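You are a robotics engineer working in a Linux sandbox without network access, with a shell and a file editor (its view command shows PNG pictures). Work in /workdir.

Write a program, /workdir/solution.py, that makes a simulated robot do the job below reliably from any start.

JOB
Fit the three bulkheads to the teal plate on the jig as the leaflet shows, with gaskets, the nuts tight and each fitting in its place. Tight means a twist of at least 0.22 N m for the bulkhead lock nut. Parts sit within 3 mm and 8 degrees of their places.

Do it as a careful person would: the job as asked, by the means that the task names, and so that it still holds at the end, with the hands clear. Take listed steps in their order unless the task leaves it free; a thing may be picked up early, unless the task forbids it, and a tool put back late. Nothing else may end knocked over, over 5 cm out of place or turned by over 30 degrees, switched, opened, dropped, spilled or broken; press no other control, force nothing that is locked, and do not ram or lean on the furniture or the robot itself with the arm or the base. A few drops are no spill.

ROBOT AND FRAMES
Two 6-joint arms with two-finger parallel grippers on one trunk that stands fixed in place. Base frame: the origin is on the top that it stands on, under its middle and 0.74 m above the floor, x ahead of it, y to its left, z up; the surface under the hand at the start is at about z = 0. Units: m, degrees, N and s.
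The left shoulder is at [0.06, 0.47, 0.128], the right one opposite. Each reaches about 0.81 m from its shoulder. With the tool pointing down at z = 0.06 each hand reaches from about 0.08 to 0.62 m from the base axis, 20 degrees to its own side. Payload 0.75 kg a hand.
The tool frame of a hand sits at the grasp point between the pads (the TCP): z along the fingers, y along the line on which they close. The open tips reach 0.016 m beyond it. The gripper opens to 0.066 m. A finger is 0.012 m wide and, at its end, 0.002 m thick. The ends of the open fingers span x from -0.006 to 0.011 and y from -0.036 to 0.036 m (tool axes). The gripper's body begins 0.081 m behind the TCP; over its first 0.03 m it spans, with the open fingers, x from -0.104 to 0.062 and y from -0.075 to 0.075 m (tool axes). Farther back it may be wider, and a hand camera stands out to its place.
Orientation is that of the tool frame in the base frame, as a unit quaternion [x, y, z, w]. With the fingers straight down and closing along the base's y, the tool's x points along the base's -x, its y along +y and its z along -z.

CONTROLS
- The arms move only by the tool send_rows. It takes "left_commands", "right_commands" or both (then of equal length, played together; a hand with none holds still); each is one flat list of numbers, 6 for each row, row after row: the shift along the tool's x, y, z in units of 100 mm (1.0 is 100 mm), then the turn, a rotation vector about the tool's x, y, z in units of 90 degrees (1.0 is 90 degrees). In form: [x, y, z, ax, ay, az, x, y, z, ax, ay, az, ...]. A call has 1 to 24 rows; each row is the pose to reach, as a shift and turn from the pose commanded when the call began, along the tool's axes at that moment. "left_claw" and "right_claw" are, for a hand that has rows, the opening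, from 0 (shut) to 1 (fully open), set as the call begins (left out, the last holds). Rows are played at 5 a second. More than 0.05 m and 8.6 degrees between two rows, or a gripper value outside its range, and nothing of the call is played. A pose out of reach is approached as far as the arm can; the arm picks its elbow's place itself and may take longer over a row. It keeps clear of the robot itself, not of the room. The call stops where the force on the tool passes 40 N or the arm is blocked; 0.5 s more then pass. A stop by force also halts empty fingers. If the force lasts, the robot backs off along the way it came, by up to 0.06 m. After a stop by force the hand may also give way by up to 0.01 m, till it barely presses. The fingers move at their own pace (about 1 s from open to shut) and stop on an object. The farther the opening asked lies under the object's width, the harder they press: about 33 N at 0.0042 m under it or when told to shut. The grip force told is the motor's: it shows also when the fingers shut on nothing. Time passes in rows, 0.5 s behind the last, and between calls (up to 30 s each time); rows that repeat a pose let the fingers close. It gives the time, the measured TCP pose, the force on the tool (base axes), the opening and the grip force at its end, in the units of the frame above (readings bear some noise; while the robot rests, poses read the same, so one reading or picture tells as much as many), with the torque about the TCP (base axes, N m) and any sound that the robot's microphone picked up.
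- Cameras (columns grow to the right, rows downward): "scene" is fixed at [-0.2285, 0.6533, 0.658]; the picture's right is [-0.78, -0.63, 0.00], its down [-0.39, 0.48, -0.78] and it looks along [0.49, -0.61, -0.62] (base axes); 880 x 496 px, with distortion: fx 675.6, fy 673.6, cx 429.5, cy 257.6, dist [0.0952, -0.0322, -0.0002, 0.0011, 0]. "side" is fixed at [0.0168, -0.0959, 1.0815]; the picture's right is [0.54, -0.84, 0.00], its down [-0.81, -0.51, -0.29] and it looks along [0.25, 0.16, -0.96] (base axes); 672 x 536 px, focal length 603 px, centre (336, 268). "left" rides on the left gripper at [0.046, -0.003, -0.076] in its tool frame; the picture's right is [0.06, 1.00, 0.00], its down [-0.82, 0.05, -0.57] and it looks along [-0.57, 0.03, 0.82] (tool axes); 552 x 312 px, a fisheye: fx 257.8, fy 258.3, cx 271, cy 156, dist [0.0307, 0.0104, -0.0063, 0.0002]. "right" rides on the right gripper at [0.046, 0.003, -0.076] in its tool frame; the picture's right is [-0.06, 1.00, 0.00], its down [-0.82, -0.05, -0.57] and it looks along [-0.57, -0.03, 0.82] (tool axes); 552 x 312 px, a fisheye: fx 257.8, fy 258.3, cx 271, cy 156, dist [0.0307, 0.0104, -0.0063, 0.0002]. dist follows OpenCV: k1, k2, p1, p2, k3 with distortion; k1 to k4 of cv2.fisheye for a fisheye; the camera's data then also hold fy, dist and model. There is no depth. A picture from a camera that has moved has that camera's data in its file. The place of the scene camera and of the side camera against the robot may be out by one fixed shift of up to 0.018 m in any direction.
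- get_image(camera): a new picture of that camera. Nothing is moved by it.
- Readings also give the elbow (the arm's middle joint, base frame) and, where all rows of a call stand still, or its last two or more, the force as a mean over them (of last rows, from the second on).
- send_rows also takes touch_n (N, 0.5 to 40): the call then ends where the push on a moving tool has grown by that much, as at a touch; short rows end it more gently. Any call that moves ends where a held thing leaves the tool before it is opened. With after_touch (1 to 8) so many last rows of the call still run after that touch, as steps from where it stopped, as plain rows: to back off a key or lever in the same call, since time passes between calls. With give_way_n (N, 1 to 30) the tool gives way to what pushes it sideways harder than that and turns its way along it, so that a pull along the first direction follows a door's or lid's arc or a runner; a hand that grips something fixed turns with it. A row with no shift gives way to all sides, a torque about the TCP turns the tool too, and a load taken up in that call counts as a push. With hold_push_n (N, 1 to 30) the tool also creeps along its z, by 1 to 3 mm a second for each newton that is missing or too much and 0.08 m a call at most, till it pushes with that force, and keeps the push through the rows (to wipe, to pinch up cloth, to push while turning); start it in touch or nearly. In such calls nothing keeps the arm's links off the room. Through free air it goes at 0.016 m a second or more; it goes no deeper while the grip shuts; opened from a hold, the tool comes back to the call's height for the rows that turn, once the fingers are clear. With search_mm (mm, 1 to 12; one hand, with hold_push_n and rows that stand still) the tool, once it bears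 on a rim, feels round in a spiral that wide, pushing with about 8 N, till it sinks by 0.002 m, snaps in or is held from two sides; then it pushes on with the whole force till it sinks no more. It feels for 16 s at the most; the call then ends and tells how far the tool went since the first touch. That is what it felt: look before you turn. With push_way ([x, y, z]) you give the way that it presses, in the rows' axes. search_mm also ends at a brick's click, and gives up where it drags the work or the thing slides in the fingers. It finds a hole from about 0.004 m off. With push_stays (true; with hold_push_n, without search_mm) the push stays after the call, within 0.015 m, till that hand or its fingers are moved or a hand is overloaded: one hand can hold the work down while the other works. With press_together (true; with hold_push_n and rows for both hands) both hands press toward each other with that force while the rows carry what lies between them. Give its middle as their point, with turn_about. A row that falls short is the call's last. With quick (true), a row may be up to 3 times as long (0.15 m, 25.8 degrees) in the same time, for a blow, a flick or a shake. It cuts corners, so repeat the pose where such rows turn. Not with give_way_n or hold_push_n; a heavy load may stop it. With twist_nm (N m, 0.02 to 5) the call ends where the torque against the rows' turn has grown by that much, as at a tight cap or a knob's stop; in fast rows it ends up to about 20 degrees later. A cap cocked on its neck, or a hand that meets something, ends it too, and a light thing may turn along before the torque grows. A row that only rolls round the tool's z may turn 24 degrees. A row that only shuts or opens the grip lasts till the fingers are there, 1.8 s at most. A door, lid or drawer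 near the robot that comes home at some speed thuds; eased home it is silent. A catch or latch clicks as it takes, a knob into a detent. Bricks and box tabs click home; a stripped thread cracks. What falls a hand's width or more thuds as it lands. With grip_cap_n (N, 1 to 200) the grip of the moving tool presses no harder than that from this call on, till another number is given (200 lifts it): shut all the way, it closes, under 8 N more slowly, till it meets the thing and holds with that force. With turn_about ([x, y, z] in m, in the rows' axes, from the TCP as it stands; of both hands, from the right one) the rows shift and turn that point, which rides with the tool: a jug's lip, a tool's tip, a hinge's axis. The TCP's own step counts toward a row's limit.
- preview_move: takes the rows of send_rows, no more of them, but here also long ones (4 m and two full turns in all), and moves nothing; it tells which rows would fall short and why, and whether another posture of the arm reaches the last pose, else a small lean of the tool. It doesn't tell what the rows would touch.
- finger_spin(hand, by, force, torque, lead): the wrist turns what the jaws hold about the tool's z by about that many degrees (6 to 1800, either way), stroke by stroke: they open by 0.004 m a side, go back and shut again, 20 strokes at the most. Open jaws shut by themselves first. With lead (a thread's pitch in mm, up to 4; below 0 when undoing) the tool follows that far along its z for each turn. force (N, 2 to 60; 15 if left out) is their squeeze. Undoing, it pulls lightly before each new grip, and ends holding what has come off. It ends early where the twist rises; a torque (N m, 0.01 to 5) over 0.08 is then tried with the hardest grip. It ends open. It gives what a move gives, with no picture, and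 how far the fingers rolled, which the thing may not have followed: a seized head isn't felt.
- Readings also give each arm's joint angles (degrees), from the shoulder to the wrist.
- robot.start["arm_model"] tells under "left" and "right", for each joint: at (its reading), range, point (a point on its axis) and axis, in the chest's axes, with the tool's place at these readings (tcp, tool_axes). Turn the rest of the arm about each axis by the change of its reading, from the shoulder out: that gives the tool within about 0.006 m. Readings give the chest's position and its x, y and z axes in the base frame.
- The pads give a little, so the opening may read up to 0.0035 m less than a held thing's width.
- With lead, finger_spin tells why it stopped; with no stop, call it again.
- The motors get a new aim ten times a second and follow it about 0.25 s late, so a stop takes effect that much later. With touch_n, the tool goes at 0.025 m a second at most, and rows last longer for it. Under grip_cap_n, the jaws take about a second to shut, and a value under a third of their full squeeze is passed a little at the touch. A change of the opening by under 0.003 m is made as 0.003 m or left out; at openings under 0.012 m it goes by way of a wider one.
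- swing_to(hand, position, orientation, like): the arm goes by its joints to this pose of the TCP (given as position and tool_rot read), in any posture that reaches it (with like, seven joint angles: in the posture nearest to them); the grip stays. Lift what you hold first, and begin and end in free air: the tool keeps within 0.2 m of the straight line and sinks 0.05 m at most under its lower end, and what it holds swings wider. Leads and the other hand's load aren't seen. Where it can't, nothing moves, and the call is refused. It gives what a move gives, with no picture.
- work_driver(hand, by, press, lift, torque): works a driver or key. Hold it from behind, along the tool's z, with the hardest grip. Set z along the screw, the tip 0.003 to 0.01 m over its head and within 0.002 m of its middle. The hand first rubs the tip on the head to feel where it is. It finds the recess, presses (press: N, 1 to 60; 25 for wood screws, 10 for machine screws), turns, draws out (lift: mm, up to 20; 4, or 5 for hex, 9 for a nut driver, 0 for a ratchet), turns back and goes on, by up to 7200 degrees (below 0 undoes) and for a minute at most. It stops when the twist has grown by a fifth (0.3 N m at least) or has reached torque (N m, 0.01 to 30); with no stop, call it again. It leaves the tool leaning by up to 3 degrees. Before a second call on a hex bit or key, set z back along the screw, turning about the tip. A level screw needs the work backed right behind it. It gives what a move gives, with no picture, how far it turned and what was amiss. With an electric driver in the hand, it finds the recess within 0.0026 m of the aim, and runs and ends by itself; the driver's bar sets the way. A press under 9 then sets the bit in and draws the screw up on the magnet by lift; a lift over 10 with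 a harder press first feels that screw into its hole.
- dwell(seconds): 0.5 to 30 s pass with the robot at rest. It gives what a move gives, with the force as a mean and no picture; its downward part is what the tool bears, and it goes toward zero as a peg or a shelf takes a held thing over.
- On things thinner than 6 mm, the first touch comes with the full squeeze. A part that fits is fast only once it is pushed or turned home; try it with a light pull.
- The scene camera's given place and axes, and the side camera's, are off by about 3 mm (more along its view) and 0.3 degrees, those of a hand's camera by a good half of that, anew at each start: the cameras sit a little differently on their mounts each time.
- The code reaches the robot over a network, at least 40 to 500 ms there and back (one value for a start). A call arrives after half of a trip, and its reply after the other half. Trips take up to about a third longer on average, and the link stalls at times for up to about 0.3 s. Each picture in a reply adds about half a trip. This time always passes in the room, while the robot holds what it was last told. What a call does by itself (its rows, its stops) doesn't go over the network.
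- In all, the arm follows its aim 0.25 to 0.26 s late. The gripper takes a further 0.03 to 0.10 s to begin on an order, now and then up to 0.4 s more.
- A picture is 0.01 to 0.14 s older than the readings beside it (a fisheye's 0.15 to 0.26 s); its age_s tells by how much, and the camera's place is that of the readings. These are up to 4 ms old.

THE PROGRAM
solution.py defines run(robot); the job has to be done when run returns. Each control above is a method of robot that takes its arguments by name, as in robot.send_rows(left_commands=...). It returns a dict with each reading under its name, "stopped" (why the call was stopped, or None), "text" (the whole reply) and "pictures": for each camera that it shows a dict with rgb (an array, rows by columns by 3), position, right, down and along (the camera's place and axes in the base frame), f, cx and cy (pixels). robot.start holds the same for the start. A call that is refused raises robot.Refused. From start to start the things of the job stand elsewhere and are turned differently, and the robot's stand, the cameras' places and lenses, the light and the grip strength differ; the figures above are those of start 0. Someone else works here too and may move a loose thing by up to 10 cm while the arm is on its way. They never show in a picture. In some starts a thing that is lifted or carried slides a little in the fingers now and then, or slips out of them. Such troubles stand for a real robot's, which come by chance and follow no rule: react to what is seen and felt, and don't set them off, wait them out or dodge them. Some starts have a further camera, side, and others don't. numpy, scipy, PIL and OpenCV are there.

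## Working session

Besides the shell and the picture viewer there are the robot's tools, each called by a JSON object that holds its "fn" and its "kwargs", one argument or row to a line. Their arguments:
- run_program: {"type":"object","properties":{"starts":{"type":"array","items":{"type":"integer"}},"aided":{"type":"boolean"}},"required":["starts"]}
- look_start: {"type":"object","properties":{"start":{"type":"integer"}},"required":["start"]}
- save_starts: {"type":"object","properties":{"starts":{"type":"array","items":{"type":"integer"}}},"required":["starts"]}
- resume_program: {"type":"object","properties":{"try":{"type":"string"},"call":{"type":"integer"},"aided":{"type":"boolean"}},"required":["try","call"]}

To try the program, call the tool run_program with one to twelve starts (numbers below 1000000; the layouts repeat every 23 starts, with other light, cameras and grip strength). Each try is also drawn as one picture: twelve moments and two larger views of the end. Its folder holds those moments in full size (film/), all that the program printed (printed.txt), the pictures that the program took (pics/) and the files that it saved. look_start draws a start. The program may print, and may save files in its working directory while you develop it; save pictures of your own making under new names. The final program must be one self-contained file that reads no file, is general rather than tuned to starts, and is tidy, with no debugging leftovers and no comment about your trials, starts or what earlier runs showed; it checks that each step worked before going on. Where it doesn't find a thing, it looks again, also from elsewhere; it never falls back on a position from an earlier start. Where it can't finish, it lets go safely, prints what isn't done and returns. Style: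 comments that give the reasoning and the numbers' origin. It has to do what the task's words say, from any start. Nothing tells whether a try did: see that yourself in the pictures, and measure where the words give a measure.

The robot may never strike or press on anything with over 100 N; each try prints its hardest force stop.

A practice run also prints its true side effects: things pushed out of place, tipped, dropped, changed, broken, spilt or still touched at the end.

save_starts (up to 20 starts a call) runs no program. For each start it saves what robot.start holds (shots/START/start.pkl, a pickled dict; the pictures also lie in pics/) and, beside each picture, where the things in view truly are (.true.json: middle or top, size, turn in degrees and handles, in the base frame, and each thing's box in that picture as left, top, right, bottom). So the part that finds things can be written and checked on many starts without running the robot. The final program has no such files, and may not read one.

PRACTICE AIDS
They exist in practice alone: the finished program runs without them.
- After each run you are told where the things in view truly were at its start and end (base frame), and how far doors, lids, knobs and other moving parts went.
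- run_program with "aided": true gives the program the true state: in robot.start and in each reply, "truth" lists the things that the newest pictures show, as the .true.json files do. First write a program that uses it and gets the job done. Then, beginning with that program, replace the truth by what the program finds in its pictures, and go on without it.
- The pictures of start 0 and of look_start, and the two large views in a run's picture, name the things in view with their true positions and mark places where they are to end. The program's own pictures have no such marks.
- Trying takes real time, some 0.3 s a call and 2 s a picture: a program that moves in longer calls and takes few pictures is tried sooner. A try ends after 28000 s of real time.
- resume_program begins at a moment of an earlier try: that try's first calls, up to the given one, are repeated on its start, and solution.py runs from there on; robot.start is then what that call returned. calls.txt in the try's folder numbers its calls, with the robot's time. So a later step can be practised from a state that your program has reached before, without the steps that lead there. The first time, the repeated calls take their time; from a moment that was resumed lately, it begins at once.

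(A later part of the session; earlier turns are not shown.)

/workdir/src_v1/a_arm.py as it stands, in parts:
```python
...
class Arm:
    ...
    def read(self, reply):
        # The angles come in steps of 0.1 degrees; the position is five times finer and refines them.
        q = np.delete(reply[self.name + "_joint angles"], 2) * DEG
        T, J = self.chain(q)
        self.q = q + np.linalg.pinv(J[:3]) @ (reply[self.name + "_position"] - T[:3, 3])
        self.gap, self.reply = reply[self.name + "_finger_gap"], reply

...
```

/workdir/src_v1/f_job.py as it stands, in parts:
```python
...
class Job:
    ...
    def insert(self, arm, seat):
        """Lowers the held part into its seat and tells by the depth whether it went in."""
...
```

View /workdir/v/a.png

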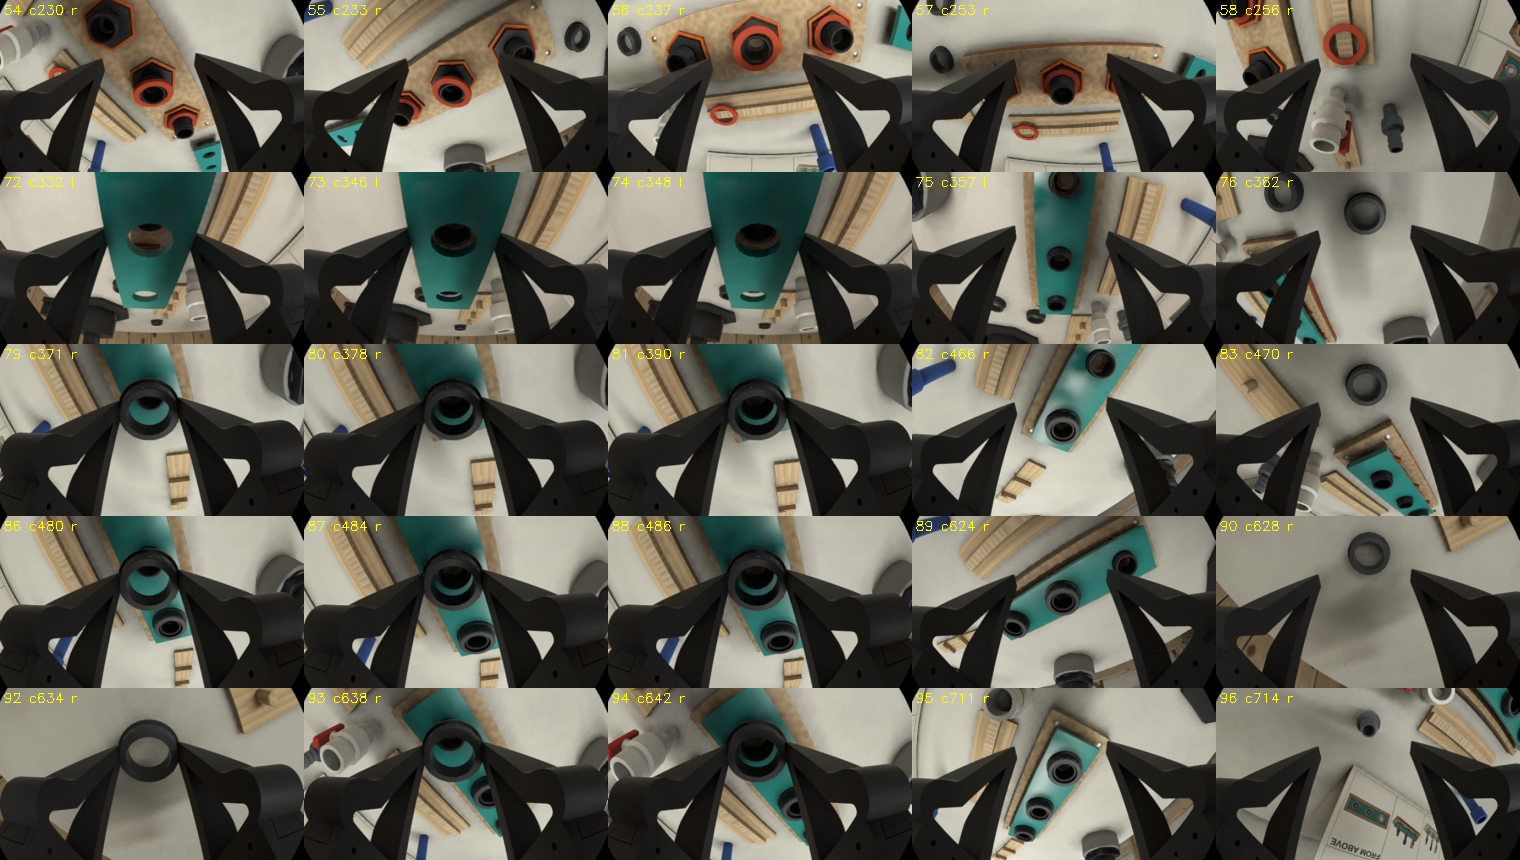

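```bash
cd /workdir && cat > solution.py <<'EOF'
def run(robot):
    print(robot.start["text"][:1500])
EOF
```

```text
(no output)
```

{"fn": "resume_program", "kwargs": {
  "try": "040_start1018",
  "call": 248
}}

```text
start 1018: the program ran to its end; ended at 392 s after 0 calls; force stops 1, the hardest at 78 N; side effects: none; picture: runs/042_start1018/film.png
truly, at the start (base frame, m): bulkhead plate middle [0.219, 0.215, 0.024], turned -100.0 degrees; small bulkhead middle [0.019, 0.271, 0.016], turned 138.0 degrees; bulkhead gasket middle [0.315, -0.03, 0.019], turned -90.0 degrees; small bulkhead middle [0.378, 0.064, 0.016], turned -37.0 degrees; bulkhead gasket middle [0.315, -0.1, 0.019], turned -90.0 degrees; small bulkhead middle [0.096, 0.033, 0.016], turned 97.0 degrees; bulkhead gasket middle [0.315, -0.17, 0.019], turned -90.0 degrees; drain valve middle [0.296, -0.248, 0.044], turned 27.0 degrees; overflow pipe middle [0.396, -0.015, 0.048], turned 69.0 degrees; return barb middle [0.365, -0.278, 0.037], turned -116.0 degrees; bulkhead lock nut middle [0.261, -0.563, 0.008], turned -20.0 degrees; bulkhead lock nut middle [0.077, -0.257, 0.008], turned -150.0 degrees; bulkhead lock nut middle [0.165, -0.291, 0.008], turned 146.0 degrees; gasket board middle [0.315, -0.1, 0.009], turned -90.0 degrees; plate rest middle [0.219, 0.215, 0.01], turned -100.0 degrees; bulkhead leaflet middle [0.584, -0.074, 0.133], turned -101.0 degrees
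truly, at the end (base frame, m): bulkhead plate middle [0.219, 0.215, 0.024], turned -100.0 degrees; small bulkhead middle [0.208, -0.015, 0.034], turned 150.0 degrees; bulkhead gasket middle [0.208, -0.016, 0.028], turned -92.0 degrees; small bulkhead middle [0.208, -0.1, 0.034], turned -31.0 degrees; bulkhead gasket middle [0.208, -0.1, 0.028], turned -112.0 degrees; small bulkhead middle [0.208, -0.184, 0.034], turned 150.0 degrees; bulkhead gasket middle [0.315, -0.17, 0.019], turned -90.0 degrees; drain valve middle [0.296, -0.248, 0.044], turned 27.0 degrees; overflow pipe middle [0.396, -0.015, 0.048], turned 69.0 degrees; return barb middle [0.365, -0.278, 0.037], turned -116.0 degrees; bulkhead lock nut middle [0.261, -0.563, 0.008], turned -20.0 degrees; bulkhead lock nut middle [0.077, -0.257, 0.008], turned -150.0 degrees; bulkhead lock nut middle [0.165, -0.291, 0.008], turned 146.0 degrees; gasket board middle [0.315, -0.1, 0.009], turned -90.0 degrees; fitting board middle [0.275, -0.38, 0.014], turned -90.0 degrees; plate rest middle [0.219, 0.215, 0.01], turned -100.0 degrees
t: 391.8
left_position: [0.2977, 0.5011, 0.2505]
left_tool_rot: [-0.011, 1.0, 0.003, -0.01]
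left_contact_force: [0.4, -0.3, -0.7]
left_torque: [0.03, -0.02, 0.04]
left_finger_gap: 0.0658
left_finger_force: 0.1
left_joint angles: [-7.0, -21.7, 0.0, 107.6, -0.5, 95.3, -5.8]
left_elbow: [0.0051, 0.4631, 0.4288]
right_position: [0.2143, -0.0987, 0.0438]
right_tool_rot: [0.011, 1.0, -0.009, 0.023]
right_contact_force: [0.2, -1.4, 2.7]
right_torque: [0.09, 0.14, -0.09]
right_finger_gap: 0.0329
right_finger_force: 0.2
right_joint angles: [68.8, 17.0, 0.0, 103.9, -3.1, 59.2, 71.6]
right_elbow: [0.1119, -0.335, 0.397]
right joints allow a turn about the tool's z of: [100.0, -240.0]
chest position: [-0.0, 0.0, 0.1279]
chest axes: [[1.0, 0.0, 0.0], [0.0, 1.0, 0.0], [0.0, 0.0, 1.0]]
stops so far: 1, the hardest at 78 N
stopped in row 3 (right hand): the force on the tool passed its limit at 78 N (the readings are from after the stop); the commanded pose is now the measured one
```

```bash
cd /workdir && cp final_v1.py solution.py; grep -h -B9 "pushed" runs/036_start[0-9]/notes.txt | grep -v "at seat\|placed" | tail -60; grep -h "STOP send_rows" runs/03[16]*/notes.txt | cut -d' ' -f5- | cut -c1-90 | sed 's/[0-9.]\+/N/g' | sort | uniq -c | sort -rn | head
```

```text
#330 p63 press 0 [1.0 -1.7 24.9 -0.2 -0.0 0.1] [-2.3 -5.7 -3.6]
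#331 p63 press 0 [2.1 -0.2 22.6 0.3 -0.4 0.1] [0.9 -0.6 0.6]
#332 p63 press 5 [1.9 -0.8 20.2 0.0 -0.2 0.0] [0.3 -0.1 6.4]
#333 p63 press 10 [2.0 -0.9 20.3 0.3 -0.3 0.0] [3.8 4.8 13.9]
#334 p63 press 15 [2.0 -0.9 20.3 0.3 -0.2 -0.0] [3.2 1.5 17.7]
#335 p63 STOP send_rows stopped in row 3 (right hand): the force on the tool passed its limit at 40 N (the readings are from after the stop); the commanded pose is now the measured one
#335 p63 pushed 57.31 False 20.22
--
#350 p66 press 5 [0.8 0.5 24.2 0.5 -0.4 0.1] [1.6 2.3 5.9]
#351 p66 press 10 [0.4 -1.7 19.4 0.1 -0.1 -0.1] [0.2 -0.6 6.2]
#352 p66 press 10 [0.7 -0.4 15.7 0.2 -0.1 -0.1] [1.1 2.6 9.1]
#353 p66 press 10 [0.5 -0.6 10.4 0.0 -0.0 -0.1] [3.2 2.1 10.8]
#354 p66 press 10 [0.4 -0.4 7.2 0.2 -0.1 -0.0] [-1.4 -1.4 8.0]
#355 p66 press 10 [0.5 -0.1 5.4 0.1 -0.1 -0.0] [1.9 0.2 15.3]
#356 p66 press 15 [0.6 -0.0 4.9 0.3 -0.2 -0.1] [0.9 -0.1 16.6]
#357 p66 press 20 [0.7 -0.0 4.9 0.3 -0.2 0.0] [0.0 -5.4 23.3]
#358 p66 press 25 [0.9 -0.8 3.7 0.3 -0.2 -0.0] [3.4 1.2 25.3]
#359 p66 pushed 54.27 False 0.38
--
#369 p69 press 0 [-1.2 -1.5 27.1 0.0 0.1 -0.1] [-2.8 -5.0 -3.3]
#370 p69 press 0 [0.4 -0.2 22.5 -0.1 -0.1 0.2] [1.8 2.3 -1.0]
#371 p69 press 0 [-1.8 -1.5 17.7 -0.2 -0.0 0.2] [-1.9 -5.8 -3.0]
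#372 p69 press 0 [-1.4 -1.2 12.7 -0.3 0.2 0.3] [-4.0 -7.6 -2.7]
#373 p69 press 0 [-0.0 0.8 7.2 0.1 -0.0 -0.0] [1.9 4.7 0.7]
#374 p69 press 0 [0.4 0.9 2.4 0.1 -0.1 0.0] [1.4 3.0 0.4]
#375 p69 press 0 [0.9 0.1 -0.0 0.0 -0.0 -0.0] [-0.9 -2.2 -1.6]
#376 p69 pushed 79.69 True 0.16
--
#181 p43 press 0 [1.2 -0.2 26.7 0.0 -0.2 -0.2] [-0.2 1.3 -2.0]
#182 p43 press 0 [-0.3 -0.3 22.2 -0.0 0.1 0.1] [-1.2 2.2 -2.6]
#183 p43 press 0 [1.0 -1.3 19.3 -0.3 -0.2 -0.0] [1.6 -3.0 3.4]
#184 p43 press 0 [1.1 -1.7 19.0 -0.5 -0.3 0.0] [-1.5 2.9 5.6]
#185 p43 press 5 [1.0 -1.5 17.9 -0.5 -0.3 -0.2] [1.4 -1.7 6.8]
#186 p43 press 10 [0.3 -0.1 15.4 -0.3 -0.2 -0.2] [-1.1 1.9 3.8]
#187 p43 press 15 [0.5 0.5 10.1 0.1 -0.0 -0.0] [-0.1 -1.9 12.4]
#188 p43 press 15 [0.4 0.3 5.0 0.2 0.0 -0.0] [2.4 -5.5 13.5]
#189 p43 press 15 [-0.1 1.1 -1.5 0.3 -0.1 -0.2] [-0.6 2.3 6.8]
#190 p43 pushed -74.21 True -1.39
--
#221 p49 tipped [-1.0 -0.0 -0.0] [0.6 -1.6 -0.3 -0.0 0.0 -0.2]
#228 p49 press 0 [-0.2 -0.2 27.3 0.1 0.0 -0.1] [-3.4 6.5 -2.4]
#229 p49 press 0 [0.9 0.6 21.9 0.2 -0.0 0.1] [0.5 0.9 -2.1]
#230 p49 press 0 [0.9 -0.2 17.6 -0.1 -0.1 -0.1] [-0.6 4.5 0.3]
#231 p49 press 0 [0.9 -1.0 16.6 -0.5 -0.2 0.1] [2.6 -7.4 5.7]
#232 p49 press 5 [0.4 0.2 11.6 0.0 -0.1 -0.1] [-0.6 2.1 -0.6]
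#233 p49 press 5 [0.4 1.1 8.0 -0.2 -0.2 0.2] [-1.8 6.7 0.6]
#234 p49 press 5 [0.5 1.0 6.2 -0.0 -0.1 -0.2] [-0.6 2.7 4.0]
#235 p49 press 10 [-0.2 1.9 -1.3 0.6 0.0 0.2] [2.1 -1.6 5.7]
#236 p49 pushed -74.30 True -1.04
--
#267 p56 tipped [-1.0 0.0 -0.0] [-0.0 1.2 0.6 0.1 0.2 -0.2]
#271 p56 press 0 [0.1 0.5 24.7 -0.0 -0.0 0.1] [0.0 0.3 -2.1]
#272 p56 press 0 [-0.3 0.5 21.4 0.3 0.3 -0.2] [2.1 4.1 2.5]
#273 p56 press 0 [-0.4 0.6 19.7 0.2 0.0 -0.1] [1.7 7.3 6.4]
#274 p56 press 5 [-0.3 0.7 18.9 0.4 -0.0 -0.1] [1.0 1.5 7.0]
#275 p56 press 10 [-0.1 0.6 15.3 0.2 0.0 0.1] [0.3 0.1 9.0]
#276 p56 press 10 [0.0 1.0 13.7 0.3 -0.1 0.1] [-0.6 -1.5 11.5]
#277 p56 press 15 [-0.2 0.6 5.3 -0.2 0.2 -0.1] [3.4 8.1 13.1]
#278 p56 press 15 [0.0 -0.0 -0.1 0.1 -0.0 0.0] [-0.4 2.1 12.4]
#279 p56 pushed 90.96 True -0.25
     27 stopped in row N (right hand): the torque grew by the amount asked; the commanded pose is
     18 stopped in row N (left hand): it sank and bears again, or is held from two sides; the comm
     17 stopped in row N (left hand): the torque grew by the amount asked; the commanded pose is 
     13 stopped in row N (left hand): the force on the tool passed its limit at N N (the readings
     10 stopped in row N (right hand): the force on the tool passed its limit at N N (the reading
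      8 stopped in row N (right hand): it sank and bears again, or is held from two sides; the com
      4 stopped in row N (right hand): the held thing left the tool; the commanded pose is now the
      4 stopped in row N (left hand): the torque grew by the amount asked; the commanded pose is n
      2 stopped in row N (right hand): the torque grew by the amount asked; the commanded pose is 
      2 stopped in row N (left hand): the held thing left the tool; the commanded pose is now the 
```

```bash
cd /workdir && python - <<'EOF'
import glob,re
n=0
for f in sorted(glob.glob('runs/0[23]*/notes.txt')):
    L=open(f).read().splitlines();kind=None
    for i,l in enumerate(L):
        if ' == ' in l: kind=l.split()[3]
        if 'set down' in l and kind in('valve','pipe','barb') and int(f[5:8])>=28:
            k=i-1;P=[]
            while ' press ' in L[k] or 'STOP' in L[k]: P.insert(0,L[k]);k-=1
            hold=[x for x in L[k-6:k+1] if 'hold' in x or 'SLID' in x]
            nxt=next((x for x in L[i:] if 'closely' in x),'')
            print(f[5:17],kind,' > '.join(re.findall(r'\[[^\]]*\]',p)[0] for p in P[-3:] if '[' in p),re.findall(r'\[[^\]]*\]',P[-1])[-1:],'|',nxt.split('closely')[-1][:50]);n+=1
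EOF
```

```text
028_start0/n pipe [0.8 0.3 15.0 -0.0 -0.2 0.1] > [-0.1 0.9 12.9 0.2 0.0 0.1] ['[-0.1 2.8 3.4]'] |  ('pipe', np.float64(0.86)) [-1.0 2.7 1.2]
028_start0/n valve [-0.4 0.0 15.8 -0.1 0.1 0.1] > [0.2 0.2 13.2 -0.0 -0.1 -0.2] > [0.3 1.9 13.2 0.6 0.0 -0.0] ['[0.3 -1.4 0.3]'] |  ('valve', np.float64(0.62)) [-1.9 -1.8 -2.3]
028_start10/ valve [2.0 0.8 14.4 -0.1 -0.1 -0.1] > [1.6 2.1 13.9 0.5 0.0 -0.2] ['[0.9 12.0 6.2]'] |  ('valve', np.float64(0.7)) [0.4 0.8 -0.5]
028_start11/ pipe [0.2 -0.0 16.9 -0.1 0.1 0.1] > [-0.5 -0.6 12.7 0.0 0.0 0.1] > [-0.8 2.0 12.7 0.8 -0.0 -0.0] ['[1.0 3.6 5.9]'] |  ('pipe', np.float64(0.85)) [-1.0 3.9 1.2]
028_start11/ valve [-0.3 -0.4 15.5 -0.1 0.0 -0.0] > [-0.7 0.4 13.3 0.2 -0.2 0.1] ['[-0.1 -5.3 -1.1]'] |  ('valve', np.float64(0.56)) [-1.0 -0.6 -2.1]
028_start11/ valve [0.1 -1.3 15.2 -0.4 -0.4 0.1] ['[-1.2 3.8 1.2]'] |  ('valve', np.float64(0.7)) [-4.1 0.1 1.9]
028_start13/ pipe [0.7 -1.2 14.7 -0.1 0.1 -0.2] > [0.1 0.5 12.8 0.2 -0.1 0.0] ['[0.0 1.2 0.8]'] |  ('pipe', np.float64(0.92)) [0.2 1.8 1.3]
028_start13/ valve [-0.4 -0.4 14.0 0.1 0.0 0.0] > [-0.0 -0.1 13.3 0.1 -0.0 -0.0] ['[-0.5 -6.3 -2.0]'] |  ('valve', np.float64(0.74)) [0.2 -0.8 -0.8]
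028_start2/n barb [0.9 0.7 15.6 -0.0 0.0 -0.2] > [0.8 -0.0 11.9 -0.2 0.0 -0.2] > [0.6 -0.2 11.9 -0.4 -0.2 -0.2] ['[0.9 -5.8 4.2]'] |  ('barb', np.float64(0.43)) [1.6 2.8 -1.3]
028_start2/n barb [-0.3 0.5 14.0 -0.2 0.1 0.0] > [0.8 1.9 14.0 0.3 -0.4 -0.1] ['[2.0 5.1 2.0]'] | 
028_start2/n barb [0.5 0.6 12.4 0.3 -0.1 0.1] > [0.8 1.1 11.7 0.5 -0.1 0.1] ['[-0.3 2.3 3.5]'] |  ('barb', np.float64(0.67)) [-0.6 1.2 -4.0]
028_start2/n barb [0.3 1.8 12.7 0.1 0.3 0.1] > [0.4 2.0 12.3 0.5 -0.3 0.1] ['[0.0 -5.2 1.6]'] |  ('barb', np.float64(0.47)) [-4.2 9.1 -5.7]
028_start2/n barb [1.2 0.1 16.2 0.3 -0.2 -0.1] > [0.8 -1.1 13.9 0.1 -0.2 -0.0] ['[-1.2 0.0 0.8]'] |  ('barb', np.float64(0.46)) [3.5 2.2 -6.2]
028_start2/n valve [0.4 0.5 12.5 -0.1 0.0 -0.1] > [0.5 1.7 12.8 0.4 -0.1 0.3] ['[0.8 14.0 8.8]'] | 
028_start2/n valve [-0.1 -2.0 12.2 -0.0 -0.1 -0.0] > [0.1 -3.9 11.8 -0.8 -0.2 -0.2] ['[-0.5 -6.8 3.3]'] |  ('valve', np.float64(0.66)) [0.1 -6.3 -2.8]
028_start2/n valve [2.2 -1.2 13.0 0.1 -0.3 -0.0] > [2.5 -1.3 12.8 -0.4 -0.1 0.3] ['[5.7 -4.7 2.1]'] |  ('valve', np.float64(0.73)) [3.2 0.6 0.9]
028_start3/n valve [0.1 -0.6 16.0 -0.2 0.0 0.2] > [0.2 -0.9 12.5 -0.0 0.1 0.0] > [1.2 -0.1 11.9 0.3 0.1 -0.1] ['[-0.3 1.4 1.1]'] |  ('valve', np.float64(0.63)) [-0.7 -0.8 5.5]
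028_start4/n valve [1.4 -1.2 17.2 -0.1 0.1 0.2] > [1.3 -1.4 17.2 -0.1 0.2 0.2] ['[0.9 -1.3 1.0]'] |  ('valve', np.float64(0.73)) [4.3 0.3 -0.8]
028_start5/n pipe [-0.0 0.9 15.5 0.1 -0.1 -0.0] > [-0.7 1.1 12.5 -0.0 0.1 -0.0] > [-0.3 1.5 12.5 0.6 0.0 0.0] ['[1.6 5.5 3.5]'] |  ('pipe', np.float64(0.82)) [-0.2 1.0 1.2]
028_start5/n valve [0.7 0.7 17.8 -0.1 -0.0 -0.0] > [1.6 0.3 14.7 -0.1 -0.4 0.0] > [1.5 -0.9 14.5 -0.5 -0.5 -0.0] ['[0.4 0.0 -0.9]'] | 
028_start6/n pipe [-0.3 0.2 17.0 -0.1 -0.1 0.2] > [0.0 -0.2 12.2 -0.2 0.1 0.0] > [0.1 1.5 12.1 0.5 0.0 -0.1] ['[-1.5 -2.0 1.6]'] |  ('pipe', np.float64(0.7)) [-0.3 -1.7 1.3]
028_start9/n pipe [0.4 -0.1 14.6 -0.0 -0.1 -0.0] > [0.0 0.3 12.9 0.3 -0.1 0.2] ['[0.2 0.4 0.9]'] |  ('pipe', np.float64(0.88)) [0.6 1.8 0.1]
028_start9/n valve [1.2 0.4 12.5 -0.3 -0.2 0.0] > [0.3 0.8 11.6 0.4 -0.2 0.2] ['[-2.1 -1.5 0.1]'] |  ('valve', np.float64(0.67)) [1.6 -0.8 1.3]
031_start14/ pipe [0.1 -0.2 13.3 -0.1 0.1 -0.1] > [-0.1 0.9 12.8 0.4 -0.1 -0.2] ['[1.1 9.3 6.4]'] |  ('pipe', np.float64(0.81)) [0.1 1.6 2.0]
031_start14/ valve [0.1 0.8 12.3 -0.1 -0.3 0.3] > [1.5 2.6 12.0 0.5 -0.3 -0.1] ['[0.4 0.2 2.5]'] | 
031_start14/ valve [2.7 3.2 16.2 0.4 -0.2 -0.1] ['[2.6 1.5 5.1]'] |  ('valve', np.float64(0.73)) [2.4 5.8 -0.7]
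031_start15/ barb [-0.6 -1.3 13.0 -0.0 -0.0 0.1] > [-0.3 -3.8 13.0 -0.8 -0.0 0.3] ['[-0.1 1.0 1.7]'] |  ('barb', np.float64(0.71)) [1.4 -3.0 -3.3]
031_start15/ pipe [0.4 -0.2 14.3 -0.2 -0.1 -0.0] > [0.4 -0.3 12.0 0.5 -0.0 -0.4] ['[-0.3 -0.5 1.4]'] |  ('pipe', np.float64(0.86)) [0.6 1.4 1.2]
031_start16/ barb [0.6 -0.9 12.7 -0.1 0.1 -0.0] > [1.7 0.9 12.6 0.5 -0.3 0.0] ['[8.3 9.8 6.5]'] |  ('barb', np.float64(0.91)) [2.7 2.1 -1.4]
031_start17/ pipe [0.4 -0.6 17.3 -0.1 0.0 0.1] > [1.0 -0.4 13.4 0.1 -0.1 0.1] > [0.8 0.9 13.1 0.6 -0.1 0.1] ['[0.5 3.1 2.3]'] |  ('pipe', np.float64(0.9)) [-0.0 1.2 2.1]
031_start17/ valve [-0.1 -0.7 15.1 -0.1 -0.0 0.2] > [-0.7 -1.6 13.5 0.0 0.1 -0.0] ['[-1.4 -10.9 -3.8]'] |  ('valve', np.float64(0.59)) [-2.6 -1.8 -1.7]
031_start19/ pipe [-0.3 0.6 12.4 -0.2 -0.1 0.1] > [-0.4 2.0 12.1 0.7 0.1 0.2] ['[-1.9 3.3 4.5]'] |  ('pipe', np.float64(0.87)) [0.6 5.4 2.2]
031_start19/ valve [-0.0 -0.9 13.3 -0.3 -0.1 0.0] > [-0.4 1.2 11.2 0.2 -0.1 0.0] ['[0.6 3.7 2.2]'] |  ('valve', np.float64(0.87)) [1.0 -0.1 0.7]
036_start1/n valve [0.8 0.5 17.1 0.2 0.1 -0.0] > [0.0 0.2 12.3 0.0 -0.1 -0.1] > [0.5 0.5 11.6 0.3 -0.0 -0.1] ['[-3.6 -4.9 -2.8]'] |  ('valve', np.float64(0.9)) [0.7 0.3 -0.5]
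036_start20/ valve [-0.1 -0.0 11.9 -0.3 0.0 0.0] > [0.3 1.0 11.3 0.4 -0.0 -0.0] ['[0.9 11.9 7.6]'] |  ('valve', np.float64(0.88)) [-0.7 -0.1 -0.4]
036_start21/ barb [-0.4 0.0 12.1 0.0 -0.0 0.1] > [0.3 1.0 9.1 0.4 -0.3 0.1] > [0.9 2.3 9.0 0.7 -0.0 0.2] ['[-1.8 -4.8 0.8]'] |  ('barb', np.float64(0.71)) [2.2 0.4 -5.5]
036_start21/ pipe [0.5 0.8 13.7 0.0 -0.1 0.1] > [0.2 1.4 13.8 0.4 -0.1 0.1] ['[1.3 5.6 4.8]'] |  ('pipe', np.float64(0.92)) [1.9 2.1 0.5]
036_start21/ valve [-1.2 -1.2 14.4 0.2 0.1 -0.3] > [-1.1 -3.5 13.3 -0.5 0.2 0.0] ['[-1.2 -1.5 5.6]'] |  ('valve', np.float64(0.59)) [-0.9 -0.5 -2.7]
036_start21/ valve [0.2 -1.0 16.4 -0.4 0.2 -0.0] ['[-1.1 5.4 0.8]'] | 
036_start21/ valve [0.3 2.2 14.6 0.3 -0.2 0.4] > [0.4 3.0 14.5 0.5 -0.2 0.2] ['[-0.4 -0.3 4.2]'] |  ('valve', np.float64(0.62)) [4.4 -3.6 -2.7]
036_start21/ valve [-1.3 2.1 13.3 0.1 0.3 0.3] > [-0.7 2.3 10.9 0.2 0.1 0.2] ['[0.0 -4.9 -1.2]'] |  ('valve', np.float64(0.83)) [-7.3 1.6 -0.0]
036_start22/ valve [0.2 -0.0 12.9 -0.1 0.0 -0.0] > [0.1 0.7 11.9 0.4 -0.2 0.2] ['[0.8 18.2 8.0]'] |  ('valve', np.float64(0.81)) [-1.0 0.3 -0.4]
036_start3/n valve [-0.6 0.7 16.1 0.1 -0.1 0.2] > [0.2 -0.3 11.5 -0.1 0.2 -0.1] > [-0.1 1.4 11.6 0.4 -0.1 0.0] ['[0.5 3.6 6.4]'] |  ('valve', np.float64(0.86)) [1.2 1.8 0.1]
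036_start7/n valve [-0.2 1.1 24.2 0.8 -0.1 -0.0] ['[-1.4 -0.8 1.8]'] |  ('valve', np.float64(0.65)) [9.1 7.6 -3.9]
036_start8/n barb [1.9 -0.0 19.6 -0.1 0.2 0.1] ['[-0.2 2.2 -2.1]'] |  ('barb', np.float64(0.75)) [2.3 0.9 -2.5]
036_start8/n valve [0.6 0.0 13.1 -0.1 -0.1 -0.2] > [-0.1 1.0 12.1 0.2 0.0 0.1] ['[0.4 0.5 0.5]'] |  ('valve', np.float64(0.82)) [0.1 2.1 0.2]
036_start9/n pipe [0.5 0.5 15.1 0.0 -0.1 0.2] > [0.8 0.7 13.0 0.4 -0.0 0.1] ['[-0.4 -3.8 -1.2]'] |  ('pipe', np.float64(0.85)) [2.6 2.6 1.3]
036_start9/n valve [0.4 0.1 11.8 0.1 -0.2 0.1] > [0.4 0.2 11.9 0.4 -0.2 -0.1] ['[0.8 1.4 1.1]'] |  ('valve', np.float64(0.72)) [0.3 -0.7 -2.1]
```

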